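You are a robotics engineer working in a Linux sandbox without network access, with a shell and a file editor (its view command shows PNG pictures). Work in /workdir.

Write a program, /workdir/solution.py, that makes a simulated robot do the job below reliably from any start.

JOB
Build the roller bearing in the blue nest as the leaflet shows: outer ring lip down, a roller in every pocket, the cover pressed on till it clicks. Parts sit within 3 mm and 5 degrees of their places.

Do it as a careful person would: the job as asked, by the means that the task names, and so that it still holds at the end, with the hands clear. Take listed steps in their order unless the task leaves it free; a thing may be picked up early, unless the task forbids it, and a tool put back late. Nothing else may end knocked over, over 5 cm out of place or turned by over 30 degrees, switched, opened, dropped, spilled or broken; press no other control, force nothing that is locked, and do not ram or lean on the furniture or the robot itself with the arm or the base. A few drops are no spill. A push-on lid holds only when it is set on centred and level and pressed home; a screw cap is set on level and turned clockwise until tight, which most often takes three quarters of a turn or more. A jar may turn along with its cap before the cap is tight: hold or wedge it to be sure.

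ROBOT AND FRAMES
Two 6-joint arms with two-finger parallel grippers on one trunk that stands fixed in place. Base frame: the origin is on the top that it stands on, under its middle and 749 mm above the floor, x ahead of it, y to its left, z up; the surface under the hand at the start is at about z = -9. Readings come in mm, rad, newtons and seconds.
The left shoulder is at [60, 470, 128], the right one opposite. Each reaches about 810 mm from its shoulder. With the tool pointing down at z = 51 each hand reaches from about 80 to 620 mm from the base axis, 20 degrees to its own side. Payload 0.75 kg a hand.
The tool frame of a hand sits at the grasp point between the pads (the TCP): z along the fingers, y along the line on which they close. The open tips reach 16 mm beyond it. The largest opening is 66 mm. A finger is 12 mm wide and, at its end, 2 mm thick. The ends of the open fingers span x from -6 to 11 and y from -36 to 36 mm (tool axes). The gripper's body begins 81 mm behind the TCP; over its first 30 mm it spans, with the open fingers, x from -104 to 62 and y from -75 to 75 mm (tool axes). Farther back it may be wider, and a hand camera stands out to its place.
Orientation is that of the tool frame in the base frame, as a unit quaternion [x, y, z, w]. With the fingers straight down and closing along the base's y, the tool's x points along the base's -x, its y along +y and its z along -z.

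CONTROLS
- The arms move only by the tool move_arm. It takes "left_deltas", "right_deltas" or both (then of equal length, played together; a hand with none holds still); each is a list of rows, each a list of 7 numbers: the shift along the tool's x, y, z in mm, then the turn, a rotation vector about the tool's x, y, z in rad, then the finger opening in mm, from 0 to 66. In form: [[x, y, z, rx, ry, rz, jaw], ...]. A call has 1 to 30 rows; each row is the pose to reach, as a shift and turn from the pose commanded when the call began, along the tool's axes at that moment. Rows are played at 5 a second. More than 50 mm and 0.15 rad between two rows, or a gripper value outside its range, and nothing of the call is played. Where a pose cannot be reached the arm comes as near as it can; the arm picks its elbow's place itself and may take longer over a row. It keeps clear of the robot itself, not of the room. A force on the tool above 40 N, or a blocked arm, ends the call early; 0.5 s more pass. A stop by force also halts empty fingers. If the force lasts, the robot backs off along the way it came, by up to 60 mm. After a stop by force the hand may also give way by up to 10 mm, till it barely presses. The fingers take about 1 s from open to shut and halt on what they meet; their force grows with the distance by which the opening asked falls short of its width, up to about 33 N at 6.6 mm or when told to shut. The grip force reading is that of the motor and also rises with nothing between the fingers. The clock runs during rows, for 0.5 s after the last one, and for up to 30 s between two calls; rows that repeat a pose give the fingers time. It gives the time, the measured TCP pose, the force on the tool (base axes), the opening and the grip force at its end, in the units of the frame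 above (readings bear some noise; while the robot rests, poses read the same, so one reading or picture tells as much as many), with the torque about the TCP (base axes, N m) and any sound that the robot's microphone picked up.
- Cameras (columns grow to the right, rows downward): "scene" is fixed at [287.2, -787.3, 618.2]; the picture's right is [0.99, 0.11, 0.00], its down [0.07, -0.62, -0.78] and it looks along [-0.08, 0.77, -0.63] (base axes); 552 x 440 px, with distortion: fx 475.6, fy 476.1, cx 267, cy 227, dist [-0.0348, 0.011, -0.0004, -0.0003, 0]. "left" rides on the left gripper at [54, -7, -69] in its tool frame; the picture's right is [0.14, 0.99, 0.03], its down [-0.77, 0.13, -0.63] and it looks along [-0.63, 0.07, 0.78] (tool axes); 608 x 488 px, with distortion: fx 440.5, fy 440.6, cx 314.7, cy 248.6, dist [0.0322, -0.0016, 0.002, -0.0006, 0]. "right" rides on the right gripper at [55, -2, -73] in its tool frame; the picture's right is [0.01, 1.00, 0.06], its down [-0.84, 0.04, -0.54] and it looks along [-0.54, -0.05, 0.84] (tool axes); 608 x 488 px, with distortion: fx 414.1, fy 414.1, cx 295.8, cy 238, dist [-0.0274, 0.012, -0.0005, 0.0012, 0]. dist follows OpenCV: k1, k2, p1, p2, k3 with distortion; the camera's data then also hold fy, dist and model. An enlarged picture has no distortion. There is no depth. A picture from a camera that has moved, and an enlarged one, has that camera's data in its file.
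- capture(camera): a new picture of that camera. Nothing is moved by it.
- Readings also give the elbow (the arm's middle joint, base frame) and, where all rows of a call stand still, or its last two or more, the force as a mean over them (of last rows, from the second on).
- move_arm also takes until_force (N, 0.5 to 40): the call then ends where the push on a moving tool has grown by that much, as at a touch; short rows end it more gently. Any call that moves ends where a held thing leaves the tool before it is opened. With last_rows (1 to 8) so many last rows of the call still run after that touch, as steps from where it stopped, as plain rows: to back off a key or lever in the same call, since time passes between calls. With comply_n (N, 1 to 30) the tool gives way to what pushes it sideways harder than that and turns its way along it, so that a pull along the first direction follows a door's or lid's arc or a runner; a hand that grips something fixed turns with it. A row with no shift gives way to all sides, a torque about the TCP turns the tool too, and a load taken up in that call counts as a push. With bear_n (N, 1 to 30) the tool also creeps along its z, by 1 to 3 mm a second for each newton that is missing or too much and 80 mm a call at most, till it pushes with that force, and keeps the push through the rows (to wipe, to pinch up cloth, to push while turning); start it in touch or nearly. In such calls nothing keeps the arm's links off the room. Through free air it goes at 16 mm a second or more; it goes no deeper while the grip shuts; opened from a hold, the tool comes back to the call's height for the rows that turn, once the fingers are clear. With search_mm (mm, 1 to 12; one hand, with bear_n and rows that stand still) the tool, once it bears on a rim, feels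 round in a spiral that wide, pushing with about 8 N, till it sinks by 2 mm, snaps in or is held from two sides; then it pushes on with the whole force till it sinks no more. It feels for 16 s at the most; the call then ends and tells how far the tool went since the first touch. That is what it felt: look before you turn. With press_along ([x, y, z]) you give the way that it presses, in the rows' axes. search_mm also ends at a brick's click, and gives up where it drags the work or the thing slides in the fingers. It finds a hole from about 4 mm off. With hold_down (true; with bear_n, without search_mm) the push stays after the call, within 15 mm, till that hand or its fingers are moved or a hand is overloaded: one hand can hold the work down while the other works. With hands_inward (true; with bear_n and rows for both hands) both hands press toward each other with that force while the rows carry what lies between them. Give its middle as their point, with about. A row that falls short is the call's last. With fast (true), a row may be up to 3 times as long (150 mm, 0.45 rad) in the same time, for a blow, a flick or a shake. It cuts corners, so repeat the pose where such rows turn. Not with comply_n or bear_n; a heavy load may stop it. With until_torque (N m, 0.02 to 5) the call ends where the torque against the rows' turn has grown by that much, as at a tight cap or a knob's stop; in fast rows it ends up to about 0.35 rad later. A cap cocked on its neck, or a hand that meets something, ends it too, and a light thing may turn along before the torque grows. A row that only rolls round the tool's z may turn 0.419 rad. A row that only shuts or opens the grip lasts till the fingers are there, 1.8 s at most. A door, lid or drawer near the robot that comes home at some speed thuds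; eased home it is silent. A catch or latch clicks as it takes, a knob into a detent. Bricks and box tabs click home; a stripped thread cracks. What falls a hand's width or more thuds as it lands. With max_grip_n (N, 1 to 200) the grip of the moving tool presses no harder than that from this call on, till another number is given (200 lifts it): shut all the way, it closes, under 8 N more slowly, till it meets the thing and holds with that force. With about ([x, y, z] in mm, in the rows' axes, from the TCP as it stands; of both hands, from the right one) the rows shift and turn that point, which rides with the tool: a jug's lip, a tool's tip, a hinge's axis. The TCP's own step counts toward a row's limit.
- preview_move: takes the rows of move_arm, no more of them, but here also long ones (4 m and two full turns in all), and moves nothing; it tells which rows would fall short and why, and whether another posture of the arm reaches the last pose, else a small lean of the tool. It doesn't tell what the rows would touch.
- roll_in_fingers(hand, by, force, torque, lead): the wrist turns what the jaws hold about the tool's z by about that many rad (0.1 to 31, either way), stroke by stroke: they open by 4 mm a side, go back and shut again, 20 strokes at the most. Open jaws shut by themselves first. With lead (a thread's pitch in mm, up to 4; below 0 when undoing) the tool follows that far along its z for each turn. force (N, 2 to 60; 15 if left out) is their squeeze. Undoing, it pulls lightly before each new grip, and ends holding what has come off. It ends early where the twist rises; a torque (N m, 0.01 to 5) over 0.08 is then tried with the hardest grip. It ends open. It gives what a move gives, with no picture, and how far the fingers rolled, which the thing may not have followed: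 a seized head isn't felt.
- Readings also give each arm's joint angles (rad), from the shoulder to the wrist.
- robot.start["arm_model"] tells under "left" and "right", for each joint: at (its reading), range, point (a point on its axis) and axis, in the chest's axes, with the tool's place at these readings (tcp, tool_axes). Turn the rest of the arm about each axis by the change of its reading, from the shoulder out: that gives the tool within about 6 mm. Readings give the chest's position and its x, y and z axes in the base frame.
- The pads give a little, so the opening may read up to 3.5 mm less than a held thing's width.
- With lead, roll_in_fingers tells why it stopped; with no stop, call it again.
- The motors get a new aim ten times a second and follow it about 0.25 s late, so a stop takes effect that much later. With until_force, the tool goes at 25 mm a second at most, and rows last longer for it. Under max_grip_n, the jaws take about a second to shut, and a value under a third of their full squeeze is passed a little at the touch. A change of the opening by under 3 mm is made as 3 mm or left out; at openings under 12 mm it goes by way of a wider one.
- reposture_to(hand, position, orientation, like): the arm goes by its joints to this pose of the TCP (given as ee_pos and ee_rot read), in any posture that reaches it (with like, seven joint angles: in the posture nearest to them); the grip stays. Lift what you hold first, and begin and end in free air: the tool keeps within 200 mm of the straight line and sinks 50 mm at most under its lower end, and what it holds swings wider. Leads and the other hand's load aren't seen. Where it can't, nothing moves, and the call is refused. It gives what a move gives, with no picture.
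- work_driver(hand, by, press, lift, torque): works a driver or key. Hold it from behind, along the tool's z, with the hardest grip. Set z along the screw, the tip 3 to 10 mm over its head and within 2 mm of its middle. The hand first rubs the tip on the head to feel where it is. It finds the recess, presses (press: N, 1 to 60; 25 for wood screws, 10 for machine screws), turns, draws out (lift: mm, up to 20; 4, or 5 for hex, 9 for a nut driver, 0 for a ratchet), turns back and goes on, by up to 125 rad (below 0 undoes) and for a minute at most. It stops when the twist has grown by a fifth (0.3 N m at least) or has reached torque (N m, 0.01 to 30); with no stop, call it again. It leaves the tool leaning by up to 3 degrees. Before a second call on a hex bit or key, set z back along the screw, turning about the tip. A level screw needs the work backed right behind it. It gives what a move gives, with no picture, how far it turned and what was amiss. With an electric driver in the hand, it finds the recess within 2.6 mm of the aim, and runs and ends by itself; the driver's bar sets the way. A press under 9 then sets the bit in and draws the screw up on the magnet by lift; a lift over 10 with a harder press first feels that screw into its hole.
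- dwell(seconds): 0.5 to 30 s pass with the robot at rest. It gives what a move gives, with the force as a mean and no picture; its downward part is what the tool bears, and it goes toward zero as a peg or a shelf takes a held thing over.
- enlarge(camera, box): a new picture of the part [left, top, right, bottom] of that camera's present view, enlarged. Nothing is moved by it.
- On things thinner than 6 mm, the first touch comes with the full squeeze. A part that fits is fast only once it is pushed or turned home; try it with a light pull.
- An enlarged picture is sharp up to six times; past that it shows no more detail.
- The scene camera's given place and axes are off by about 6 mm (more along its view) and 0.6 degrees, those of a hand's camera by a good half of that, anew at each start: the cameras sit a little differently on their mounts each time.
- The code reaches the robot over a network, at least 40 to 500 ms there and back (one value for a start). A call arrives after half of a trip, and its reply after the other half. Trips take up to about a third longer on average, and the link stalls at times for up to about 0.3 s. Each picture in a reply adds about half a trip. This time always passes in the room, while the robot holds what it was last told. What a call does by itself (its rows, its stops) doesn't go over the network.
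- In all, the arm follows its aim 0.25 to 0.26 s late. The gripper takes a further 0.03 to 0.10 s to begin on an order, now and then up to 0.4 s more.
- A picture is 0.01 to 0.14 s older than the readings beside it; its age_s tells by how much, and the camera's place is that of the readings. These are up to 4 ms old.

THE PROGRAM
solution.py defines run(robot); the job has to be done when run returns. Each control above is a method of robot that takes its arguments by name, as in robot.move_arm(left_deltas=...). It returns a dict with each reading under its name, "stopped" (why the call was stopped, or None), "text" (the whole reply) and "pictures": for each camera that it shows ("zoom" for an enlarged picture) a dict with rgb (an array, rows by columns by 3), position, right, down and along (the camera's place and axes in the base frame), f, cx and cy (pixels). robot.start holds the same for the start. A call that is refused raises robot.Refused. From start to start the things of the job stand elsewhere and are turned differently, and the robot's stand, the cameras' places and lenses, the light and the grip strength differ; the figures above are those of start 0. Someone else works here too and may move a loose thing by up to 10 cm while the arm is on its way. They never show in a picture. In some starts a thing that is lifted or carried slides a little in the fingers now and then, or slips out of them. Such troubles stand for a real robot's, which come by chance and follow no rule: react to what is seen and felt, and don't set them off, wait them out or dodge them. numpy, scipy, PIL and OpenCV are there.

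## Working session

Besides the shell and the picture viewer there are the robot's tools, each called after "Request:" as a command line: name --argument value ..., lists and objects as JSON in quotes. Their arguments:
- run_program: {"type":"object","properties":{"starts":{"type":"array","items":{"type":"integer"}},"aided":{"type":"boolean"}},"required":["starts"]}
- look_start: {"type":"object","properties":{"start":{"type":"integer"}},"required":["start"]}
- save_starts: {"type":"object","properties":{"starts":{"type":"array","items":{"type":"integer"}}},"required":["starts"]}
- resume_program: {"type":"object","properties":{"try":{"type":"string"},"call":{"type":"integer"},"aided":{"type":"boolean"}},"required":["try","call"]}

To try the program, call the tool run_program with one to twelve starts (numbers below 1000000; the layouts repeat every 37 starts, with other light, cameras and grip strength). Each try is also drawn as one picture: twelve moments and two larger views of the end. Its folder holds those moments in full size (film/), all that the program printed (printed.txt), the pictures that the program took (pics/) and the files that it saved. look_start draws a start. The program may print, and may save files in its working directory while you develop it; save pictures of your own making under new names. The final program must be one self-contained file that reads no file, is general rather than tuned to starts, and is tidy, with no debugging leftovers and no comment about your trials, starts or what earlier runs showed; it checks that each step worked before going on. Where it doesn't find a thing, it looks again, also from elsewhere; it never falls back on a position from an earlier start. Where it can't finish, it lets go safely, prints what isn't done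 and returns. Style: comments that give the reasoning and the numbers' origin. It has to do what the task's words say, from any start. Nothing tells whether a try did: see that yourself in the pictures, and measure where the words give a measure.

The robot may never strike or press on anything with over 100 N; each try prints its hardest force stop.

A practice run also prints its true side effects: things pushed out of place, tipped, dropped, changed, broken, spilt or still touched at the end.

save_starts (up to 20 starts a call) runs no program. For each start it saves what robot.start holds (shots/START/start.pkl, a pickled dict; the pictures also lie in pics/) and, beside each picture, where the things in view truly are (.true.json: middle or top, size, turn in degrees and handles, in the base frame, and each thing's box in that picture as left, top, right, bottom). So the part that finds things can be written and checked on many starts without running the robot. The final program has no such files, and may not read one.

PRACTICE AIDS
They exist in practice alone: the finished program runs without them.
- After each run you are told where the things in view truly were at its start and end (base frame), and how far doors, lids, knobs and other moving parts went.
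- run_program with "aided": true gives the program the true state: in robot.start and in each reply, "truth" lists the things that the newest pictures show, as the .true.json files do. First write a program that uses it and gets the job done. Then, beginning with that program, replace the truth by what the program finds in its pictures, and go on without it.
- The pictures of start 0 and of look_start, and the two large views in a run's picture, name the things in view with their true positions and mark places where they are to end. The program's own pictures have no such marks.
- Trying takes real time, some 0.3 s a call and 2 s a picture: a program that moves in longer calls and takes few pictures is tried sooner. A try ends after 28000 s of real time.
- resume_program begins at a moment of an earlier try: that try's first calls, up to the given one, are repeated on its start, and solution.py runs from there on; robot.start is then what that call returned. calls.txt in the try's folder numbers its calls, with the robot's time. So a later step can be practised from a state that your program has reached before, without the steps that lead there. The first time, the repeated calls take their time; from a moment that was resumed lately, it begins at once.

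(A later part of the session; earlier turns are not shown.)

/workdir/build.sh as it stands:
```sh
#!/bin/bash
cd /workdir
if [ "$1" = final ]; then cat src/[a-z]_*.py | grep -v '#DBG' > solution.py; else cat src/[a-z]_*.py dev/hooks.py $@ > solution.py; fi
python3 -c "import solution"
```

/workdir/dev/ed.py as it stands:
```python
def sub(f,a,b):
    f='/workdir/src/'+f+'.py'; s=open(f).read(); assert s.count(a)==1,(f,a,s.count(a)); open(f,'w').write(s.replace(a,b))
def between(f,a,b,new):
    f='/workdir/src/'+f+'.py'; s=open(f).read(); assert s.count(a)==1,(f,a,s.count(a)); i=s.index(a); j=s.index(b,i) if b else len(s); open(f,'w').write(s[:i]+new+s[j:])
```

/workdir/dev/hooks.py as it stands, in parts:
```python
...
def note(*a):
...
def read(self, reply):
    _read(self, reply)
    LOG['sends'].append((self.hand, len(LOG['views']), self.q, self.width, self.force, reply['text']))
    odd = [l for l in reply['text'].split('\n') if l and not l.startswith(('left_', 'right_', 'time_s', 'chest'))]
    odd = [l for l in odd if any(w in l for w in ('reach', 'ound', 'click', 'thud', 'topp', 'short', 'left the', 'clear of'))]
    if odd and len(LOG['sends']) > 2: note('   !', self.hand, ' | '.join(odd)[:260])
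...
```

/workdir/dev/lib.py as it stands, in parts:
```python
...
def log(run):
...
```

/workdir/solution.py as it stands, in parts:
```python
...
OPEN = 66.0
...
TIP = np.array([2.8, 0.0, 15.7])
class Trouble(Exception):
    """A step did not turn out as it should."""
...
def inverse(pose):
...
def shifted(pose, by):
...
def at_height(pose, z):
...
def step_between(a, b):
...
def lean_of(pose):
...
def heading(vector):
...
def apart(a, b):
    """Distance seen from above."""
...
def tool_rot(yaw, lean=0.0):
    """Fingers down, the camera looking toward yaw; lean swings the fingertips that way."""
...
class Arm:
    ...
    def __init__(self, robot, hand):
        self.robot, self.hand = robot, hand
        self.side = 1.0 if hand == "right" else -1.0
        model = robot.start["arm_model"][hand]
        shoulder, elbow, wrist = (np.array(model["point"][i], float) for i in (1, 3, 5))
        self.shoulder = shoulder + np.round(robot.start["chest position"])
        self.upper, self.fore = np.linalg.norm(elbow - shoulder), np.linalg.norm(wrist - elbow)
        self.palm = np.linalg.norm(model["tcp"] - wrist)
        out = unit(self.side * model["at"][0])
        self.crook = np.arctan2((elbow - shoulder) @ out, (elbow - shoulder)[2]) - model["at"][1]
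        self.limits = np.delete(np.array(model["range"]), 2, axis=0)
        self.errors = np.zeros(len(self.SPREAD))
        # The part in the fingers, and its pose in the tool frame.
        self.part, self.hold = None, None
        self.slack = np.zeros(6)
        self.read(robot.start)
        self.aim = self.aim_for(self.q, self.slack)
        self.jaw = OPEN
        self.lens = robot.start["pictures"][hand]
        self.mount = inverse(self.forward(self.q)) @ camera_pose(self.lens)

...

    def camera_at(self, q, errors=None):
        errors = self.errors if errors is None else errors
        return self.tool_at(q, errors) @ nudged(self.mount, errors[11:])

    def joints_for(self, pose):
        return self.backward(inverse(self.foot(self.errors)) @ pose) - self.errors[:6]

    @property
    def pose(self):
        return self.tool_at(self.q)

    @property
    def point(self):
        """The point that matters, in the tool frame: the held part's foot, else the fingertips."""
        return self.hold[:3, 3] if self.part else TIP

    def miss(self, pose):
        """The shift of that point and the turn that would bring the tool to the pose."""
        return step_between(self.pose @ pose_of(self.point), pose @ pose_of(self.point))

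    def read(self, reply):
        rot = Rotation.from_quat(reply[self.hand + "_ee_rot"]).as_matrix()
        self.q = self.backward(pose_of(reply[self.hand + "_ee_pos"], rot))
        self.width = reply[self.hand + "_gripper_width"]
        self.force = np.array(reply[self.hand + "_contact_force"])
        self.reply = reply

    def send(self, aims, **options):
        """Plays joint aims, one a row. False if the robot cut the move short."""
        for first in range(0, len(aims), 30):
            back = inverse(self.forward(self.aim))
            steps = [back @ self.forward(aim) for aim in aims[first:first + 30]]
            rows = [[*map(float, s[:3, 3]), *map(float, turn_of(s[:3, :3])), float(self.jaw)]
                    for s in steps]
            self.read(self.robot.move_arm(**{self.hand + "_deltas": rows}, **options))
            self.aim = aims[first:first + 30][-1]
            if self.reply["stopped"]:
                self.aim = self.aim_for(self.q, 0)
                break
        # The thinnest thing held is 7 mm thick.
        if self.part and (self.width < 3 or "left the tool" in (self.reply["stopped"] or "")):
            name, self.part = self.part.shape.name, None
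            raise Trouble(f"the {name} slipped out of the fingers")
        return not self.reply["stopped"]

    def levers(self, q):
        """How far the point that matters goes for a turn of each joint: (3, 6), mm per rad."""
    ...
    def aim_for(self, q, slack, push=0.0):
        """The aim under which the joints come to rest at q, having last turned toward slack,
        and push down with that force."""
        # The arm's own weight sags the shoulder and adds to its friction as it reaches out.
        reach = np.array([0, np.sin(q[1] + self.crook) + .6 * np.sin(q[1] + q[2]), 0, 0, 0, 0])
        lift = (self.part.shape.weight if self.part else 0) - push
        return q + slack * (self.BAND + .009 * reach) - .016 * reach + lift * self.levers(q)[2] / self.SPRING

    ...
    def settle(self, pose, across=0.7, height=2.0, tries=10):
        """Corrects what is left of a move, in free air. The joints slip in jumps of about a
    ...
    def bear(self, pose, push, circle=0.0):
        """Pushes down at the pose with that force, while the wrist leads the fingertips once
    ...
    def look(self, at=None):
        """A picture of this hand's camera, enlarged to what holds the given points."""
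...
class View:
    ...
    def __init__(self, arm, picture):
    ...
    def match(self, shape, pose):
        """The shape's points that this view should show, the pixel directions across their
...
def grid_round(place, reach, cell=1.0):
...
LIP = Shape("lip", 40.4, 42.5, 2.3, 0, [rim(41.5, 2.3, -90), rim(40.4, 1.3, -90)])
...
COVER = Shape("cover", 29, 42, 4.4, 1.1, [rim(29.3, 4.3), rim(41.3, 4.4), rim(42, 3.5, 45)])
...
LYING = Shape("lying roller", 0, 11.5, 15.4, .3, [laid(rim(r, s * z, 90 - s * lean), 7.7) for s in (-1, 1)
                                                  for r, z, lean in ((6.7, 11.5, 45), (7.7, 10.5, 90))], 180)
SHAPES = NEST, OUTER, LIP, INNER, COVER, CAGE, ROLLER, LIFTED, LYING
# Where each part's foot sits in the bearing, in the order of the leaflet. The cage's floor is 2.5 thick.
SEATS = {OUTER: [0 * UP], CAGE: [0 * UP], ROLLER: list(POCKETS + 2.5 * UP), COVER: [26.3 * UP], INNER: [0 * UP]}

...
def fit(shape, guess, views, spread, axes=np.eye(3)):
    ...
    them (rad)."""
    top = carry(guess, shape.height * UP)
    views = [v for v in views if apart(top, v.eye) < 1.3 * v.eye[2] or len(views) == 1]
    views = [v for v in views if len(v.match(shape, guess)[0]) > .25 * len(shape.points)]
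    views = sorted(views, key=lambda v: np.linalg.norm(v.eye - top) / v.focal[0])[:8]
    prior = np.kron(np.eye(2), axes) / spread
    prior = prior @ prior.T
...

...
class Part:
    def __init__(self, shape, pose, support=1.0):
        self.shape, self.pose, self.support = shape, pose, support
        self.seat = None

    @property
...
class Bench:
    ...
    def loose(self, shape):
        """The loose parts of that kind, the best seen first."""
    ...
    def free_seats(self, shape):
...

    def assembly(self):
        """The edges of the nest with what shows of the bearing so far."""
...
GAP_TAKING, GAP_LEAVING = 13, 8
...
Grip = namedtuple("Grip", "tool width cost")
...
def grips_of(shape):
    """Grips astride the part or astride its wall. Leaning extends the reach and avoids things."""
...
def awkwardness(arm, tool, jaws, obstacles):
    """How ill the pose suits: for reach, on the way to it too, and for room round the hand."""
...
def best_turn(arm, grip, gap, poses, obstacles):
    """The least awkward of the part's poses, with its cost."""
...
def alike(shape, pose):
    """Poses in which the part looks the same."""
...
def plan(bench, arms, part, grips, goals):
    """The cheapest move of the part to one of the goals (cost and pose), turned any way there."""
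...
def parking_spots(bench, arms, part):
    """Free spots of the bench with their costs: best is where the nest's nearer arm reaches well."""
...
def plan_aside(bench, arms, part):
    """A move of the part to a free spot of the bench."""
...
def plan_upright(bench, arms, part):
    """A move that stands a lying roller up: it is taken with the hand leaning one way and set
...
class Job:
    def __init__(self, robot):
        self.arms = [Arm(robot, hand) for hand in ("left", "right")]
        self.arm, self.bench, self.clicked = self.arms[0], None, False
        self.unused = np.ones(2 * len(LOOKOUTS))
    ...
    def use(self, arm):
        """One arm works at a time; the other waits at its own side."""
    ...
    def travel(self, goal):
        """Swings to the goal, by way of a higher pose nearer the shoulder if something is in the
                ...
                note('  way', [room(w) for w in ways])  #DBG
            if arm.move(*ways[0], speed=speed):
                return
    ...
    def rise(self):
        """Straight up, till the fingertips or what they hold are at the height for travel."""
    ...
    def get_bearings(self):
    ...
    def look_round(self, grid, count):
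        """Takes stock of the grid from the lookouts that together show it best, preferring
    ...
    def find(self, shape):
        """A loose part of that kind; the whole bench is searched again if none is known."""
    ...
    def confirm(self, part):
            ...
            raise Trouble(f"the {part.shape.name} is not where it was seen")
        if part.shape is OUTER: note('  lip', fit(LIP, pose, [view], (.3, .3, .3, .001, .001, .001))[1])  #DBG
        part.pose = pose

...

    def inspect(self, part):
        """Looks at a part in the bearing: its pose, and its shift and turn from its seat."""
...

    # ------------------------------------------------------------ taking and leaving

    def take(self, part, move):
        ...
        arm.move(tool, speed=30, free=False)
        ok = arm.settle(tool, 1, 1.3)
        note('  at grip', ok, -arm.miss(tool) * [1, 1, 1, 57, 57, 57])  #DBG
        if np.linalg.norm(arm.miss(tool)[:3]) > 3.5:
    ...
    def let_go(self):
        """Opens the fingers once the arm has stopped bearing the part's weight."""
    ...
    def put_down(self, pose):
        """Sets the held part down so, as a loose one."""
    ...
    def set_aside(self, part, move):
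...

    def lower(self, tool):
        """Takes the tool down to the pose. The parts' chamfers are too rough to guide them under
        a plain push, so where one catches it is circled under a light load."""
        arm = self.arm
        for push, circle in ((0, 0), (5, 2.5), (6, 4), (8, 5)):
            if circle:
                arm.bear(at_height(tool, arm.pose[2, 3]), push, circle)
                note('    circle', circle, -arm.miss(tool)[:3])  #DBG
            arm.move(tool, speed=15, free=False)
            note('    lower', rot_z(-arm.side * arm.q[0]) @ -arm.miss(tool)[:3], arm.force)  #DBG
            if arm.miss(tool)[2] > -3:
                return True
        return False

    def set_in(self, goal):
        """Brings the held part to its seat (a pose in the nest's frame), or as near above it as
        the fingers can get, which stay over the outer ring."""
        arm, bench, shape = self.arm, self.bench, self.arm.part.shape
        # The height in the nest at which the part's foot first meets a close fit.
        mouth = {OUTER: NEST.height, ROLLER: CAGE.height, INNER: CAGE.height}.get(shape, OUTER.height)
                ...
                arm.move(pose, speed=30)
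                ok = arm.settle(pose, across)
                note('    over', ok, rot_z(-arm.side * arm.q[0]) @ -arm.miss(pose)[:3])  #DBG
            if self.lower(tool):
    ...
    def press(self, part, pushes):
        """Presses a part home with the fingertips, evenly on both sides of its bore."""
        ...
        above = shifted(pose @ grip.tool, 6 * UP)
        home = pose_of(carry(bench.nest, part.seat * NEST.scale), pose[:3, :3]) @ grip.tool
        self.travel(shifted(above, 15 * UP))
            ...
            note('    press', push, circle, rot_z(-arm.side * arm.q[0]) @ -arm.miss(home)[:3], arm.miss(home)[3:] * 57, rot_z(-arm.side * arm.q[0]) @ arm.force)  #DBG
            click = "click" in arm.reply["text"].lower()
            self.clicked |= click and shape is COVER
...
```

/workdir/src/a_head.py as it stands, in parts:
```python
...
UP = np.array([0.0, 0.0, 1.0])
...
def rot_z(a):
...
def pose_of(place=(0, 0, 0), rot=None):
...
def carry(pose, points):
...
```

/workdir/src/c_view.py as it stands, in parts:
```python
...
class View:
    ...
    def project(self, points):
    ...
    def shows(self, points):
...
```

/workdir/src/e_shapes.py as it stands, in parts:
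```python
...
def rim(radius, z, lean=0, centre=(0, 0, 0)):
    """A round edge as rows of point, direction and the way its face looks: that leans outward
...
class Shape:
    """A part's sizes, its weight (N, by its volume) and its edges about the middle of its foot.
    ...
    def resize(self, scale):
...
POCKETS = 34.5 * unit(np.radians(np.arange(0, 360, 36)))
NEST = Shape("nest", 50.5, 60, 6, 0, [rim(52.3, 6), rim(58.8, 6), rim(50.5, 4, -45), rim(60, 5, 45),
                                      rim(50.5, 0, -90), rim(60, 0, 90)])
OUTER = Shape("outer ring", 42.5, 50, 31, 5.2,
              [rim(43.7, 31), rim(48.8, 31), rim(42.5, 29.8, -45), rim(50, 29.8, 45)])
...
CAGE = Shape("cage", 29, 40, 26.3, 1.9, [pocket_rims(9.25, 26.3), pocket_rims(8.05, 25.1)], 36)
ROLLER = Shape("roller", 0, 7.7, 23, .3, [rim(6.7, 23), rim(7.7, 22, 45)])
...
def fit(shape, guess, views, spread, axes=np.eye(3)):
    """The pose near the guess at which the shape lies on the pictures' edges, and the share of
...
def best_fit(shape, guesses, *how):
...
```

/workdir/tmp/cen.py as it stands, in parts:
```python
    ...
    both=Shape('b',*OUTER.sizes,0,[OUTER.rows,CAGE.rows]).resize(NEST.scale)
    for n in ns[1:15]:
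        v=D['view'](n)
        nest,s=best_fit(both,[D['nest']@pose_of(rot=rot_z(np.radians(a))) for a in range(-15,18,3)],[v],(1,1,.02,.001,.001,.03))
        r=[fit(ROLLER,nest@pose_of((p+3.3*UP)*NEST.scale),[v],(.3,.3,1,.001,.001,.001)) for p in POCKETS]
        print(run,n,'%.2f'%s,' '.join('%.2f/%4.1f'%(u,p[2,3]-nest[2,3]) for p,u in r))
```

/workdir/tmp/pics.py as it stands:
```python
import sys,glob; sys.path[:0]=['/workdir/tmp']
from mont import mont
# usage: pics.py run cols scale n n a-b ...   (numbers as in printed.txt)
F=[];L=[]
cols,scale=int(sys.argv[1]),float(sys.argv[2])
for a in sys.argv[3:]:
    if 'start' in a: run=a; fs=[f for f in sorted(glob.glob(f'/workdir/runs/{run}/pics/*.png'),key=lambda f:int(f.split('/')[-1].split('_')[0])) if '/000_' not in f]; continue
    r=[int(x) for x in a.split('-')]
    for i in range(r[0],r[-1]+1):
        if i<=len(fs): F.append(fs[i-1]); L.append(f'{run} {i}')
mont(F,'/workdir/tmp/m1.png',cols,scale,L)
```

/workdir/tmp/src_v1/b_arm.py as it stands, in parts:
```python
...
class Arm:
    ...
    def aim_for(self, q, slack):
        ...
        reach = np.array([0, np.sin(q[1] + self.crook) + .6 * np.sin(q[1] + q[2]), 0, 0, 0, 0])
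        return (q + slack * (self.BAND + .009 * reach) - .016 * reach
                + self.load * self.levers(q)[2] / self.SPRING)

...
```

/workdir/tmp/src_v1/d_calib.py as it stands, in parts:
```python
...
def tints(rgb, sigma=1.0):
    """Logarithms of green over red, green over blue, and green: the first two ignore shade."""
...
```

```bash
cd /workdir && sed -i 's/fit(ROLLER,/fit(TOP,/; s/    for n in ns\[1:15\]:/    TOP=Shape("t",0,7.7,23,0,[rim(6.7,23)]).resize(NEST.scale)\n    for n in ns[1:15]:/' tmp/cen.py && python3 tmp/cen.py 019_start22 019_start0 | cut -c5-; python3 tmp/pics.py 4 0.6 019_start0 63 83 85 86 87 88 99 100; awk '$1>=83 && $1<=100' runs/019_start0/notes.txt | grep -v "over\|found" | cut -c1-130
```

```text
start22 71 0.97 0.19/ 3.3 0.23/ 1.4 0.30/ 3.1 0.42/ 3.4 0.28/ 3.4 0.33/ 4.0 0.21/ 3.6 0.30/ 3.3 0.33/ 3.0 0.23/ 1.5
start22 74 0.88 0.35/ 4.6 0.28/ 5.3 0.26/ 3.9 0.28/ 3.0 0.30/ 4.2 0.35/ 4.6 0.33/ 2.6 0.40/ 4.1 0.58/ 3.0 0.14/ 6.5
start22 77 0.95 0.23/ 2.9 0.28/ 1.7 0.42/ 2.8 0.33/ 3.3 0.74/ 3.8 0.42/ 3.7 0.40/ 3.3 0.28/ 3.1 0.67/ 3.2 0.19/ 3.2
start22 80 0.89 0.26/ 4.2 0.21/ 4.0 0.21/ 4.3 0.21/ 4.1 0.51/ 3.2 0.28/ 3.6 0.35/ 4.5 0.65/ 4.0 0.63/ 3.8 0.28/ 4.4
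start22 81 0.88 0.35/ 4.1 0.37/ 3.5 0.21/ 1.6 0.16/ 4.7 0.56/ 3.1 0.26/ 3.9 0.30/ 4.2 0.67/ 4.0 0.67/ 3.8 0.26/ 1.0
start22 84 0.90 0.35/ 4.0 0.33/ 3.6 0.26/ 2.0 0.16/ 4.2 0.56/ 3.0 0.30/ 3.7 0.37/ 4.3 0.65/ 3.7 0.60/ 3.6 0.70/ 4.0
start22 87 0.89 0.35/ 3.4 0.26/ 3.5 0.23/ 2.0 0.23/ 4.4 0.60/ 3.0 0.33/ 3.1 0.67/ 3.7 0.65/ 3.2 0.63/ 3.2 0.77/ 3.7
start22 97 0.87 0.28/ 1.9 0.23/ 3.4 0.37/ 3.6 0.19/ 2.7 0.72/ 4.0 0.67/ 4.1 0.70/ 3.6 0.65/ 3.6 0.65/ 3.4 0.65/ 3.0
start22 100 0.89 0.70/ 3.2 0.26/ 3.3 0.23/ 1.2 0.30/ 7.6 0.58/ 2.7 0.63/ 3.1 0.67/ 3.7 0.60/ 3.5 0.70/ 3.2 0.72/ 3.6
start22 103 0.91 0.67/ 3.1 0.70/ 3.0 0.35/ 2.0 0.21/ 4.1 0.60/ 2.8 0.60/ 2.9 0.67/ 3.4 0.67/ 3.2 0.58/ 3.0 0.72/ 3.3
start22 106 0.90 0.72/ 3.1 0.67/ 3.1 0.65/ 3.4 0.19/ 5.0 0.58/ 2.9 0.58/ 3.0 0.70/ 3.5 0.67/ 3.3 0.60/ 3.1 0.67/ 3.3
start22 113 0.89 0.58/ 3.1 0.65/ 3.0 0.56/ 3.4 0.65/ 3.0 0.65/ 2.8 0.63/ 3.0 0.67/ 3.4 0.65/ 3.2 0.65/ 3.0 0.70/ 3.2
start22 123 0.51 0.23/ 2.4 0.07/ 4.9 0.14/ 5.8 0.16/ 4.2 0.21/ 3.9 0.14/ 5.7 0.12/ 4.3 0.21/ 4.2 0.33/ 1.6 0.49/ 1.0
start22 124 0.57 0.12/ 4.2 0.14/ 5.2 0.05/ 3.6 0.09/ 3.6 0.05/ 4.9 0.16/ 6.5 0.07/ 4.2 0.23/ 4.1 0.19/ 4.5 0.16/ 4.0
start0 55 0.84 0.33/ 2.3 0.16/ 3.7 0.23/ 3.4 0.23/ 3.9 0.28/ 4.1 0.30/ 4.5 0.35/ 4.1 0.26/ 3.9 0.26/ 3.7 0.12/ 3.5
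start0 58 0.87 0.14/ 1.9 0.21/ 3.9 0.21/ 2.0 0.30/ 3.5 0.28/ 3.8 0.30/ 3.9 0.65/ 3.2 0.42/ 3.8 0.28/ 3.9 0.26/ 3.5
start0 61 0.92 0.65/ 4.1 0.35/ 4.4 0.42/ 4.1 0.26/ 1.3 0.26/ 1.0 0.26/ 1.1 0.65/ 3.9 0.47/ 4.0 0.44/ 4.5 0.21/ 3.3
start0 62 0.89 0.56/ 2.7 0.21/ 4.3 0.44/ 3.7 0.33/ 3.6 0.21/ 4.0 0.28/ 0.7 0.67/ 3.8 0.40/ 4.0 0.42/ 4.3 0.23/ 3.1
start0 63 0.87 0.72/ 3.9 0.28/ 4.3 0.44/ 4.1 0.26/ 4.0 0.23/ 0.8 0.28/ 0.8 0.74/ 3.8 0.33/ 4.2 0.40/ 4.4 0.28/ 2.7
start0 83 0.87 0.65/ 3.4 0.21/ 4.3 0.26/ 2.0 0.21/ 3.6 0.30/ 4.0 0.72/ 3.4 0.67/ 3.5 0.47/ 4.4 0.30/ 3.8 0.28/ 3.2
start0 100 0.78 0.47/ 2.6 0.37/ 4.6 0.37/ 4.4 0.16/ 1.8 0.19/ 4.0 0.65/ 4.1 0.72/ 4.1 0.26/ 4.3 0.35/ 4.5 0.26/ 2.4
start0 101 0.77 0.44/ 2.4 0.37/ 5.2 0.40/ 4.4 0.26/ 4.2 0.26/ 4.9 0.67/ 4.1 0.74/ 3.9 0.37/ 4.2 0.42/ 4.4 0.23/ 2.4
start0 102 0.80 0.47/ 2.9 0.33/ 1.7 0.47/ 4.4 0.21/ 1.8 0.14/ 4.6 0.63/ 4.1 0.67/ 4.0 0.40/ 4.3 0.40/ 4.6 0.14/ 2.7
start0 113 0.77 0.37/ 4.0 0.30/ 4.7 0.37/ 4.5 0.30/ 1.7 0.19/ 1.4 0.63/ 4.2 0.74/ 4.0 0.37/ 4.3 0.40/ 4.5 0.23/ 2.5
start0 114 0.76 0.37/ 2.6 0.40/ 4.8 0.47/ 3.8 0.28/ 3.9 0.19/ 3.7 0.65/ 4.2 0.70/ 4.1 0.21/ 4.4 0.51/ 4.6 0.28/ 2.4
start0 115 0.78 0.35/ 2.8 0.37/ 4.9 0.33/ 4.4 0.30/ 1.9 0.19/ 3.8 0.67/ 4.0 0.65/ 4.2 0.30/ 4.2 0.42/ 4.6 0.37/ 4.3
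start0 124 0.78 0.47/ 3.7 0.30/ 4.0 0.33/ 3.5 0.26/ 3.5 0.16/ 2.5 0.60/ 3.6 0.67/ 3.6 0.23/ 3.7 0.53/ 4.2 0.70/ 3.4
start0 125 0.82 0.28/ 1.8 0.35/ 4.6 0.42/ 3.9 0.21/ 1.6 0.14/ 4.4 0.65/ 3.9 0.74/ 4.1 0.49/ 4.5 0.35/ 4.6 0.65/ 3.9
 83   inspect [0.1 1.0 0.5] 0.85 [0.4 0.1 0.4 0.0 0.0 0.0] 0.76
 83 TAKE roller [239.5 -372.4 0.3] -> [278.7 -82.7 15.1] right 2.22 lean 0.00 roll [2.00 1.00]
 84   see [-0.1 0.2 0.0] 0.85
 84   at grip True [-0.1 -0.1 0.8 -0.3 0.3 0.4]
 84   shut -1.64
 85   hold 14.20 [-1.1 0.3 -0.1 0.0 0.4 -0.0] 0.79 [-1.2 0.2 0.2 0.0 0.7 -0.0] 0.80
 85   nest [-0.0 -0.8 0.4] 0.77
 85     lower [3.7 0.5 7.7] [1.4 2.1 16.2]
 85     circle 2.50 [-0.5 -0.1 7.6]
 85     lower [3.3 0.6 7.5] [-1.2 -1.6 14.5]
 85     circle 4 [-0.9 -0.4 7.5]
 85     lower [1.7 0.5 7.1] [0.5 2.6 15.7]
 85     circle 5 [-1.4 0.2 6.6]
 85     lower [1.9 1.4 6.6] [-0.3 1.8 12.7]
 86   hold 14.50 [-0.4 0.2 -0.4 -0.1 1.1 -0.0] 0.79 [-0.1 0.2 -0.5 -0.2 2.3 0.0] 0.80
 86   nest [-0.2 -1.1 0.4] 0.73
 86     lower [2.6 -0.4 6.5] [1.1 1.8 14.7]
 86     circle 2.50 [-0.6 0.8 6.5]
 86     lower [1.1 1.2 6.5] [-3.1 -4.8 12.6]
 86     circle 4 [-0.9 -0.1 6.8]
 86     lower [3.1 0.7 5.8] [2.0 3.9 12.7]
 86     circle 5 [-1.4 0.6 5.6]
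 86     lower [2.7 1.5 5.3] [-0.1 3.7 13.3]
 87   hold 14.50 [-0.5 0.0 -0.5 0.0 1.1 -0.0] 0.71 [1.2 -0.1 -3.6 -0.1 1.5 0.0] 0.77
 87   nest [-0.2 -1.0 0.4] 0.77
 87     lower [1.2 0.4 5.5] [0.1 0.9 10.8]
 87     circle 2.50 [-0.3 0.9 5.4]
 87     lower [2.1 0.7 5.2] [-1.6 -1.4 13.6]
 87     circle 4 [-0.7 0.4 5.0]
 87     lower [1.7 1.0 4.8] [1.4 4.2 11.8]
 87     circle 5 [-1.4 0.4 4.4]
 87     lower [1.4 1.8 3.9] [0.0 3.5 13.9]
 88   hold 14.50 [-0.7 0.0 -0.5 -0.1 1.0 0.0] 0.59 [1.7 -0.1 -5.3 -0.7 0.6 0.1] 0.73
 88   nest [-0.2 -1.1 0.5] 0.75
 88     lower [1.7 0.3 3.8] [3.0 3.5 12.6]
 88     circle 2.50 [0.1 1.7 3.9]
 88     lower [2.2 0.7 3.8] [2.1 3.9 12.8]
 88     circle 4 [-0.3 1.6 4.0]
 88     lower [3.0 1.2 3.7] [1.4 2.8 13.6]
 88     circle 5 [-1.3 0.4 3.4]
 88     lower [1.6 1.3 3.5] [-0.8 -0.1 9.3]
 88 TROUBLE the roller does not go in
 88   put down [0.9 1.8 0.5 -0.0 -0.1 0.6]
 94 TAKE roller [189.0 8.3 0.1] -> [278.7 -82.7 15.1] right 2.81 lean 0.00 roll [31.00 1.00]
 95   see [-0.1 0.4 0.0] 0.82
 95   at grip True [0.1 -0.1 -0.6 -0.3 -0.1 0.0]
 95   shut -1.54
 96   hold 14.40 [0.4 0.3 0.1 0.1 0.2 -0.0] 0.77 [-0.1 0.4 1.5 0.0 0.9 -0.0] 0.81
 96   nest [-0.3 -0.8 0.4] 0.75
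 96     lower [1.1 0.0 7.1] [-2.8 -5.0 14.0]
 96     circle 2.50 [-0.7 -0.2 7.3]
 96     lower [0.9 0.6 7.0] [0.2 1.1 14.9]
 96     circle 4 [-0.7 -1.0 6.6]
 96     lower [1.5 0.1 6.2] [0.8 2.6 15.0]
 96     circle 5 [-1.2 -0.0 5.6]
 96     lower [0.8 1.1 5.6] [1.6 5.0 14.5]
 97   hold 14.50 [-0.7 0.0 -0.4 0.1 0.9 -0.0] 0.73 [-0.2 -0.0 -0.9 0.3 1.6 -0.0] 0.73
 97   nest [-0.1 -0.9 0.4] 0.72
 97     lower [2.0 -0.1 5.4] [-3.0 -4.1 9.8]
 97     circle 2.50 [0.4 1.3 5.5]
 97     lower [3.1 0.4 5.2] [0.9 2.7 15.0]
 97     circle 4 [0.8 0.3 5.2]
 97     lower [3.4 -0.3 5.1] [0.5 2.1 14.2]
 97     circle 5 [-0.0 0.6 4.7]
 97     lower [3.1 0.2 4.1] [0.9 2.8 14.4]
 98   hold 14.50 [-0.2 -0.0 -0.4 0.1 1.0 -0.0] 0.58 [1.7 0.0 -3.0 -0.1 2.6 0.0] 0.78
 98   nest [-0.2 -1.1 0.4] 0.72
 98     lower [0.7 0.4 4.5] [-2.3 -3.4 9.7]
 98     circle 2.50 [-1.3 -0.1 4.1]
 98     lower [0.6 1.0 4.4] [2.5 3.7 12.9]
 98     circle 4 [-1.4 -0.6 4.6]
 98     lower [0.5 1.0 4.3] [-1.5 -2.9 10.5]
 98     circle 5 [-1.6 -0.0 3.8]
 98     lower [0.7 1.4 3.6] [0.0 1.8 11.5]
 99   hold 14.50 [-0.3 -0.1 -0.3 0.1 0.5 -0.0] 0.77 [0.2 -0.1 -1.2 0.3 0.6 -0.0] 0.79
 99   nest [0.0 -1.1 0.3] 0.73
 99     lower [2.0 -1.8 3.4] [2.1 2.3 12.8]
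 99     circle 2.50 [1.5 -0.5 3.5]
 99     lower [2.6 -1.4 3.5] [2.4 3.2 10.8]
 99     circle 4 [1.0 -0.5 3.2]
 99     lower [1.9 -0.9 3.2] [1.1 2.3 13.9]
 99     circle 5 [-0.0 0.2 2.4]
 99     lower [1.5 0.1 2.4] [0.0 1.6 13.9]
100   inspect [-0.3 -0.9 0.4] 0.72 [0.2 0.2 24.9 -0.0 0.0 0.0] 0.85
100     press 6 3 [1.1 -0.1 24.5] [-0.1 0.1 0.1] [1.2 -0.1 6.8]
100     press 8 4 [0.6 -0.0 24.3] [0.1 -0.0 0.2] [-0.2 0.8 9.7]
100     press 10 5 [1.2 -0.1 24.2] [-0.0 -0.0 0.0] [2.5 0.7 12.1]
100     press 14 3 [2.2 -0.1 24.1] [-0.2 0.3 -0.0] [-0.2 0.6 21.1]
100     press 20 3 [2.0 -0.5 23.9] [0.1 0.2 -0.2] [-5.5 0.6 27.5]
100     press 26 0 [3.0 -0.0 24.1] [-0.0 0.5 -0.4] [-6.5 -0.2 37.0]
```

View /workdir/tmp/m1.png

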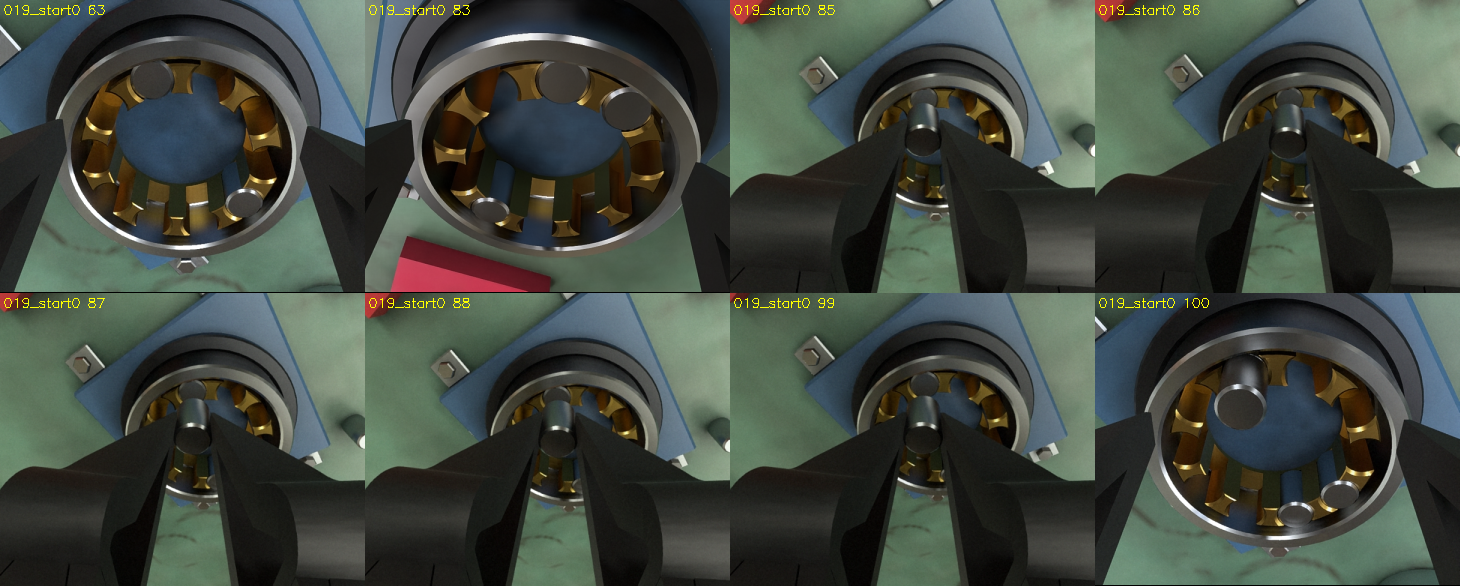

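```bash
cd /workdir && cat > tmp/cen.py <<'E'
import sys; sys.path[:0]=['/workdir/dev']
from lib import *
for run in sys.argv[1:]:
    D=log(run)
    ns=[int(l[:3]) for l in open(f'/workdir/runs/{run}/notes.txt') if ' inspect ' in l]
    both=Shape('b',*OUTER.sizes,0,[OUTER.rows,CAGE.rows]).resize(NEST.scale)
    for n in ns[1:13]:
        v=D['view'](n)
        nest,s=best_fit(both,[D['nest']@pose_of(rot=rot_z(np.radians(a))) for a in range(-15,18,3)],[v],(1,1,.02,.001,.001,.03))
        t=tints(v.rgb); warm=t[...,1]-t[...,0]
        def col(P):
            P=carry(nest,P*NEST.scale); P=P[v.shows(P)]
            return ndimage.map_coordinates(warm,v.project(P).T[::-1],order=1)
        ref=np.median(col(rim(46.2,31)[:,:3]))
        o=[]
        for p in POCKETS:
            c=col(np.concatenate([rim(r,26.3,0,p)[:,:3] for r in (3,5.5)]))-ref
            u=fit(ROLLER,nest@pose_of((p+3.3*UP)*NEST.scale),[v],(.3,.3,1,.001,.001,.001))[1]
            o.append('%s%.2f/%.2f'%('*' if u>.6 else ' ',np.mean(abs(c)<.15),np.mean(abs(c))))
        print(run[9:],n,'%.2f'%ref,' '.join(o))
E
python3 tmp/cen.py 019_start22 019_start0
```

```text
22 71 0.20  0.00/0.60  0.28/0.58  0.07/1.06  0.00/1.39  0.04/1.13  0.02/0.52  0.02/1.13  0.00/1.32  0.02/1.13  0.23/0.59
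22 74 0.34  0.05/0.70  0.11/0.69  0.00/1.30  0.02/1.46  0.00/1.51  0.04/1.24  0.00/1.09  0.02/1.46 *1.00/0.03  0.04/1.48
22 77 0.31  0.02/0.64  0.35/0.65  0.14/1.12  0.00/1.38 *1.00/0.02  0.02/0.68  0.00/1.27  0.00/1.10 *1.00/0.03  0.07/0.61
22 80 0.32  0.00/1.48  0.00/1.32  0.19/0.59  0.14/0.53 *1.00/0.03  0.09/1.05  0.00/1.56 *1.00/0.12 *1.00/0.08  0.05/1.39
22 81 0.33  0.00/1.51  0.00/1.38  0.18/0.63  0.12/0.52 *1.00/0.04  0.11/1.04  0.00/1.58 *1.00/0.13 *1.00/0.09  0.05/1.35
22 84 0.32  0.00/1.49  0.00/1.32  0.12/0.58  0.12/0.50 *1.00/0.02  0.07/1.08  0.02/1.56 *1.00/0.11 *1.00/0.07 *1.00/0.04
22 87 0.31  0.11/1.28  0.37/0.84  0.12/0.54  0.11/0.57 *1.00/0.03  0.23/0.87 *1.00/0.08 *1.00/0.05 *1.00/0.02 *1.00/0.01
22 97 0.24  0.18/0.53  0.16/0.97  0.11/1.39  0.04/1.19 *1.00/0.04 *1.00/0.01 *1.00/0.05 *1.00/0.06 *1.00/0.03 *0.93/0.07
22 100 0.33 *1.00/0.04  0.00/1.31  0.18/0.60  0.12/0.53 *1.00/0.03 *1.00/0.10 *0.42/0.15 *1.00/0.12 *1.00/0.08 *1.00/0.03
22 103 0.30 *1.00/0.02 *1.00/0.03  0.23/0.49  0.07/0.56 *0.98/0.03 *1.00/0.05 *1.00/0.08 *1.00/0.05 *1.00/0.02 *1.00/0.01
22 106 0.31 *1.00/0.02 *1.00/0.03 *1.00/0.05  0.11/0.53 *1.00/0.03 *1.00/0.06 *1.00/0.09 *1.00/0.06 *1.00/0.04 *1.00/0.01
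22 113 0.31 *1.00/0.02 *1.00/0.03 *1.00/0.06 *0.96/0.06 *1.00/0.03 *1.00/0.07 *1.00/0.09 *1.00/0.06 *1.00/0.03 *1.00/0.01
0 55 0.00  0.00/0.48  0.28/0.44  0.00/1.00  0.04/1.44  0.04/1.14  0.12/0.30  0.35/0.56  0.00/1.16  0.00/1.19  0.32/0.46
0 58 0.12  0.21/0.51  0.00/0.61  0.33/0.39  0.11/0.98  0.11/1.21  0.00/1.16 *1.00/0.05  0.02/1.14  0.00/1.27  0.02/0.87
0 61 0.09 *1.00/0.03  0.00/1.50  0.00/1.29  0.00/1.25  0.14/0.46  0.18/0.50 *1.00/0.02  0.02/1.14  0.04/1.56  0.05/1.01
0 62 0.09 *1.00/0.03  0.04/1.49  0.00/1.28  0.00/1.35  0.14/0.49  0.19/0.52 *1.00/0.02  0.09/1.13  0.04/1.56  0.02/0.99
0 63 0.09 *1.00/0.03  0.02/1.47  0.00/1.29  0.00/1.18  0.14/0.47  0.21/0.49 *1.00/0.02  0.04/1.17  0.05/1.60  0.04/1.01
0 83 0.14 *1.00/0.02  0.02/0.58  0.28/0.42  0.14/0.96  0.12/1.22 *1.00/0.02 *1.00/0.03  0.02/1.15  0.00/1.28  0.11/0.83
0 100 0.09  0.72/0.11  0.00/1.48  0.02/1.35  0.04/1.09  0.23/0.46 *1.00/0.04 *1.00/0.02  0.26/1.02  0.02/1.58  0.02/1.01
0 101 0.08  0.72/0.18  0.04/1.47  0.00/1.35  0.00/1.16  0.14/0.48 *1.00/0.04 *1.00/0.02  0.18/1.10  0.04/1.62  0.02/1.05
0 102 0.09  0.77/0.15  0.00/1.49  0.00/1.36  0.00/1.19  0.21/0.49 *1.00/0.03 *1.00/0.02  0.18/1.08  0.04/1.60  0.00/1.05
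0 113 0.09  0.89/0.09  0.00/1.50  0.00/1.28  0.00/1.45  0.11/0.53 *1.00/0.04 *1.00/0.02  0.16/1.07  0.02/1.61  0.02/1.11
0 114 0.09  0.70/0.16  0.11/1.41  0.00/1.30  0.00/1.43  0.12/0.51 *1.00/0.04 *1.00/0.02  0.16/1.10  0.04/1.57  0.02/1.06
0 115 0.09  0.79/0.14  0.09/1.44  0.00/1.31  0.00/1.45  0.12/0.53 *1.00/0.04 *1.00/0.02  0.16/1.08  0.02/1.60  0.02/1.08
```

```bash
cd /workdir && cp -r src tmp/src_v2 && cat > tmp/e1.py <<'E'
import sys; sys.path[:0]=['/workdir/dev']
from ed import *
sub('b_arm','''        self.slack = np.zeros(6)
        self.read(robot.start)''','''        self.slack, self.clicked = np.zeros(6), False
        self.read(robot.start)''')
sub('b_arm','''        self.force = np.array(reply[self.hand + "_contact_force"])
        self.reply = reply
''','''        self.force = np.array(reply[self.hand + "_contact_force"])  #DBG
        self.stopped = reply.get("stopped") or ""
        self.clicked |= any(line.startswith("heard") and ("snap" in line or "click" in line)
                            for line in reply["text"].splitlines())
''')
sub('b_arm','''            if self.reply["stopped"]:''','''            if self.stopped:''')
sub('b_arm','''"left the tool" in (self.reply["stopped"] or ""))''','''"left the tool" in self.stopped)''')
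sub('b_arm','''return not self.reply["stopped"]''','''return not self.stopped''')
sub('b_arm','''    def miss(self, pose):''','''    @property
    def load(self):
        return self.part.shape.weight if self.part else 0

    def miss(self, pose):''')
sub('b_arm','''        lift = (self.part.shape.weight if self.part else 0) - push
        return q + slack * (self.BAND + .009 * reach) - .016 * reach + lift * self.levers(q)[2] / self.SPRING''',
'''        return (q + slack * (self.BAND + .009 * reach) - .016 * reach
                + (self.load - push) * self.levers(q)[2] / self.SPRING)''')
sub('e_shapes','''    views = [v for v in views if apart(top, v.eye) < 1.3 * v.eye[2] or len(views) == 1]
    views = [v for v in views if len(v.match(shape, guess)[0]) > .25 * len(shape.points)]
    views = sorted(views, key=lambda v: np.linalg.norm(v.eye - top) / v.focal[0])[:8]
''','''    if len(views) > 1:
        views = [v for v in views if apart(top, v.eye) < 1.3 * v.eye[2]
                 and len(v.match(shape, guess)[0]) > .25 * len(shape.points)]
        views = sorted(views, key=lambda v: np.linalg.norm(v.eye - top) / v.focal[0])[:8]
''')
sub('e_shapes',"The cage's floor is 2.5 thick.","The cage's floor is 3.3 thick.")
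sub('e_shapes',"POCKETS + 2.5 * UP","POCKETS + 3.3 * UP")

sub('f_bench','''    def assembly(self):''','''    def seat_pose(self, seat):
        return self.nest @ pose_of(seat * NEST.scale)

    def strays(self):
        """Loose rollers in the way of the bearing."""
        return [p for p in self.loose(ROLLER) if self.free_seats(ROLLER)
                and apart(p.place, self.nest[:3, 3]) < OUTER.radius + p.shape.radius + 3]

    def count_rollers(self, view):
        """Sees which pockets are filled: a roller's end has the ring's steel colour and its own
        rim, where an empty pocket shows brass or the nest's blue."""
        warmth = np.diff(tints(view.rgb)[..., :2])[..., 0]

        def colours(*rims):
            points = carry(self.nest, np.concatenate(rims)[:, :3] * NEST.scale)
            return ndimage.map_coordinates(warmth, view.project(points).T[::-1], order=1)

        steel = np.median(colours(rim(46.2, 31)))
        self.fitted = [p for p in self.fitted if p.shape is not ROLLER]
        scores = []  #DBG
        for seat in SEATS[ROLLER]:
            pose, support = fit(ROLLER, self.seat_pose(seat), [view], (.3, .3, .5, .001, .001, .001))
            unlike = np.mean(abs(colours(rim(3, 23, 0, seat), rim(5.5, 23, 0, seat)) - steel))
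            scores.append(int(100 * (support - unlike)))  #DBG
            if support - unlike > .35:
                self.fitted.append(Part(ROLLER, pose, seat=seat))
        note('  pockets', sum(s > 35 for s in scores), scores)  #DBG

    def assembly(self):''')
sub('f_bench','''    def __init__(self, shape, pose, support=1.0):
        self.shape, self.pose, self.support = shape, pose, support
        self.seat = None
''','''    def __init__(self, shape, pose, support=1.0, seat=None):
        self.shape, self.pose, self.support, self.seat = shape, pose, support, seat
''')

sub('h_job','''self.arm, self.bench, self.clicked = self.arms[0], None, False''','''self.arm, self.bench, self.jammed = self.arms[0], None, False''')
sub('h_job','''            if arm.move(*ways[0], speed=speed):''','''            if arm.move(*ways[0], speed=speed / (1 + arm.load / 4)):''')
sub('h_job','''        if part.shape is OUTER: note('  lip', fit(LIP, pose, [view], (.3, .3, .3, .001, .001, .001))[1])  #DBG
''','''        if part.shape is OUTER: note('  lip', fit(LIP, pose, [view], (.3, .3, .3, .001, .001, .001))[1])  #DBG
''')
between('h_job','''    def inspect(self, part):''','''    # ------------------------------------------------------------ taking and leaving''','''    def look_at_bearing(self):
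        """A close picture of the bearing, in which its place is measured anew."""
        bench = self.bench
        self.rise()
        # This puts the bearing in the middle of the picture, between the open fingers.
        grips = [Grip(pose_of(OUTER.height * UP, tool_rot(0, lean)) @ pose_of((30, 0, -52)), OPEN, 0) for lean in (0, .3)]
        obstacles = bench.obstacles(bench.nest[:3, 3], 240)
        options = [(awkwardness(arm, tool, (OPEN, OPEN), obstacles) + 10 * (arm is not self.arm)
                    + 3 * np.linalg.norm(step_between(arm.pose, tool)[3:]), arm, tool)
                   for arm in self.arms for grip in grips for tool in (p @ grip.tool for p in alike(OUTER, bench.nest))]
        _, arm, tool = min(options, key=lambda option: option[0])
        self.use(arm).jaw = OPEN
        self.travel(tool)
        view = arm.look(carry(bench.nest, OUTER.points))
        # The cage may have been turned a little.
        turned = [bench.nest @ pose_of(rot=rot_z(yaw)) for yaw in np.radians([0, -3, 3, -6, 6, -9, 9, -12, 12])]
        before = bench.nest  #DBG
        bench.nest = best_fit(bench.assembly(), turned, [view], (1, 1, .02, .001, .001, .03))[0]
        note('  bearing', step_between(before, bench.nest)[[0, 1, 5]] * [1, 1, 57])  #DBG
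        bench.nest = pose_of(bench.nest[:3, 3], rot_z(heading(bench.nest[:3, 0])))
        return view

    def inspect(self, part):
        """Measures a part in the bearing. True if it sits in its seat."""
        bench, shape = self.bench, part.shape
        view = self.look_at_bearing()
        seat = bench.seat_pose(part.seat)
        guesses = [seat @ pose_of(z * UP, rot_z(np.radians(yaw)))
                   for z in range(0, 31, 3) for yaw in range(0, shape.period or 1, 3)]
        spread = (.3, .3, 2, .001, .001, .001) if shape is ROLLER else (2, 2, 2, .03, .03, .1 if shape.period else .001)
        part.pose, support = best_fit(shape, guesses, [view], spread)
        off = part.place - seat[:3, 3]
        note('  inspect', off, np.degrees(lean_of(part.pose)), support)  #DBG
        if shape is ROLLER:
            bench.count_rollers(view)
            if any(p.seat is part.seat for p in bench.fitted):
                return True
        if support < .5 or (shape is ROLLER and off[2] < 1.5):
            raise Trouble(f"the {shape.name} is not in its seat")
        # Half of what the job allows.
        if shape is ROLLER or np.hypot(*off[:2]) > 1.5 or off[2] > 1.5 + (shape is COVER) or lean_of(part.pose) > .03:
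            return False
        if shape is CAGE:
            bench.nest[:3, :3] = rot_z(heading(part.pose[:3, 0]))
        bench.fitted = [p for p in bench.fitted if p is not part] + [part]
        return True

''')
between('h_job','''    def lower(self, tool):''','''    def set_in(self, goal):''','''    def lower(self, tool):
        """Takes the tool down to the pose, in steps too short to press hard. The parts' chamfers
        are too rough to guide them under a plain push, so where one catches it is circled under
        a light load."""
        arm, circles = self.arm, [(5, 2.5), (6, 4), (8, 5)]
        while True:
            left = max(arm.pose[2, 3] - 5 - tool[2, 3], 0)
            arm.move(shifted(tool, left * UP), speed=15, free=False)
            note('    lower', left, rot_z(-arm.side * arm.q[0]) @ -arm.miss(tool)[:3], arm.force)  #DBG
            if arm.miss(tool)[2] + left > -2.7:
                if not left:
                    return True
            elif circles:
                arm.bear(at_height(tool, arm.pose[2, 3]), *circles.pop(0))
                note('    circle', -arm.miss(tool)[:3])  #DBG
            else:
                return False

''')
sub('h_job','''                ok = arm.settle(pose, across)
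                note('    over', ok, rot_z''','''                arm.settle(pose, across)
                note('    over', rot_z''')
sub('h_job','''        ok = arm.settle(tool, 1, 1.3)
        note('  at grip', ok, ''','''        arm.settle(tool, 1, 1.3)
        note('  at grip', ''')
sub('h_job','''        home = pose_of(carry(bench.nest, part.seat * NEST.scale), pose[:3, :3]) @ grip.tool''','''        home = pose_of(bench.seat_pose(part.seat)[:3, 3], pose[:3, :3]) @ grip.tool''')
between('h_job','''            click = "click" in arm.reply''',None,'''            if not done or (arm.clicked if shape is COVER else arm.miss(home)[2] > -.7):
                break
        arm.bear(arm.pose, 0)
        self.rise()

    def fit_in(self, shape):
        """One step toward having another part of this kind in the bearing."""
        bench, seats = self.bench, self.bench.free_seats(shape)
        if not seats:
            return
        part = (bench.strays() or [self.find(shape)])[0]
        if part.shape is LYING and shape is ROLLER:
            upright = plan_upright(bench, self.arms, part)
            note('upright costs', upright.cost)  #DBG
            if upright.cost < 20:
                return self.set_aside(part, upright)
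        if part.shape is not shape:
            return self.set_aside(part, plan_aside(bench, self.arms, part))
        if self.jammed or min(apart(part.place, bench.seat_pose(seat)[:3, 3]) for seat in seats) > 2:
            move = plan(bench, self.arms, part, grips_of(shape), [(0, bench.seat_pose(seat)) for seat in seats])
            self.jammed = False
            self.take(part, move)
            self.set_in(inverse(bench.nest) @ move.goal)
        else:
            bench.parts.remove(part)
        part.seat = min(seats, key=lambda seat: apart(part.place, bench.seat_pose(seat)[:3, 3]))
        for presses_left in (3, 2, 1, 0):
            if self.inspect(part):
                return
            if presses_left:
                self.press(part, ((6, 3), (8, 4), (10, 5), (14, 3), (20, 3), (24, 0)))
        self.jammed = True
        raise Trouble(f"the {shape.name} does not sit right")

    @property
    def clicked(self):
        return any(arm.clicked for arm in self.arms)

    def click_cover(self):
        """Presses harder and harder, up to the 25 N and more that a push fit may take."""
        cover = next(p for p in self.bench.fitted if p.shape is COVER)
        if not self.clicked:
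            self.press(cover, ((6, 2), (12, 0), (17, 0), (21, 0), (24, 0), (27, 0), (30, 0), (34, 0), (38, 0)))
        if not (self.inspect(cover) and self.clicked):
            raise Trouble("the cover has not clicked home")

    # ------------------------------------------------------------ the whole

    def free_hand(self):
        """Puts a held part back, or beside the nest if it came from there, and lifts the hand."""
        arm, bench, part = self.arm, self.bench, self.arm.part
        if part:
            self.rise()
            poses = [part.pose]
            if apart(part.place, bench.nest[:3, 3]) < 70:
                poses = [p for _, spot in parking_spots(bench, self.arms, part) for p in alike(part.shape, pose_of(spot))]
            grip = Grip(inverse(arm.hold), arm.width, 0)
            self.put_down(best_turn(arm, grip, GAP_LEAVING, poses, bench.obstacles(part.place, 450))[1])
        elif arm.jaw == 0:
            self.let_go()
        self.rise()

    def recover(self):
        """After a step that went wrong: frees the hand and sees how things stand round it."""
        self.free_hand()
        bench, place = self.bench, carry(self.arm.pose, TIP)
        if apart(place, bench.nest[:3, 3]) < 100 and bench.free_seats(COVER) and not bench.free_seats(CAGE):
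            if bench.free_seats(ROLLER):
                bench.count_rollers(self.look_at_bearing())
        self.look_round(grid_round(place, 165), 6)

    def persist(self, step, *arguments, attempts=12):
        for attempt in range(attempts):
            try:
                if attempt:
                    self.recover()
                return step(*arguments)
            except Trouble as trouble:
                note('TROUBLE', trouble)  #DBG
                last = trouble
        raise last

    def build(self):
        self.get_bearings()
        self.persist(self.look_round, grid_round(self.bench.nest[:3, 3], 85), 3)
        for shape, seats in SEATS.items():
            if shape is COVER:
                for arm in self.arms:
                    arm.clicked = False
            # A roller may have to be moved aside and stood up first.
            for _ in range(12 + 3 * len(seats)):
                self.persist(self.fit_in, shape)
            if self.bench.free_seats(shape):
                raise Trouble(f"no {shape.name} could be brought to its seat")
            if shape is COVER:
                self.persist(self.click_cover, attempts=5)
        self.persist(self.go_home)

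    def give_up(self, trouble):
        for step in (self.free_hand, self.go_home):
            try:
                step()
            except (Trouble, self.arm.robot.Refused) as other:
                print("While withdrawing:", other)
        lacking = {s.name: len(self.bench.free_seats(s) if self.bench else SEATS[s]) for s in SEATS}
        undone = [f"{count} x {name}" for name, count in lacking.items() if count]
        print(f"Stopped because {trouble}. Not done: {', '.join(undone + ['the click'] * (not self.clicked))}.")


def run(robot):
    job = Job(robot)
    try:
        job.build()
        print("The bearing is built.")
    except (Trouble, robot.Refused) as trouble:
        job.give_up(trouble)
''')
E
python3 tmp/e1.py && sed -i "s/'ound', 'click', 'thud'/'heard', 'ound', 'click', 'thud'/" dev/hooks.py && ./build.sh && grep -n "reply" solution.py | head -20
```

```text
209:    def read(self, reply):
210:        rot = Rotation.from_quat(reply[self.hand + "_ee_rot"]).as_matrix()
211:        self.q = self.backward(pose_of(reply[self.hand + "_ee_pos"], rot))
212:        self.width = reply[self.hand + "_gripper_width"]
213:        self.force = np.array(reply[self.hand + "_contact_force"])  #DBG
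214:        self.stopped = reply.get("stopped") or ""
216:                            for line in reply["text"].splitlines())
1506:def read(self, reply):
1507:    _read(self, reply)
1508:    LOG['sends'].append((self.hand, len(LOG['views']), self.q, self.width, self.force, reply['text']))
1509:    odd = [l for l in reply['text'].split('\n') if l and not l.startswith(('left_', 'right_', 'time_s', 'chest'))]
```

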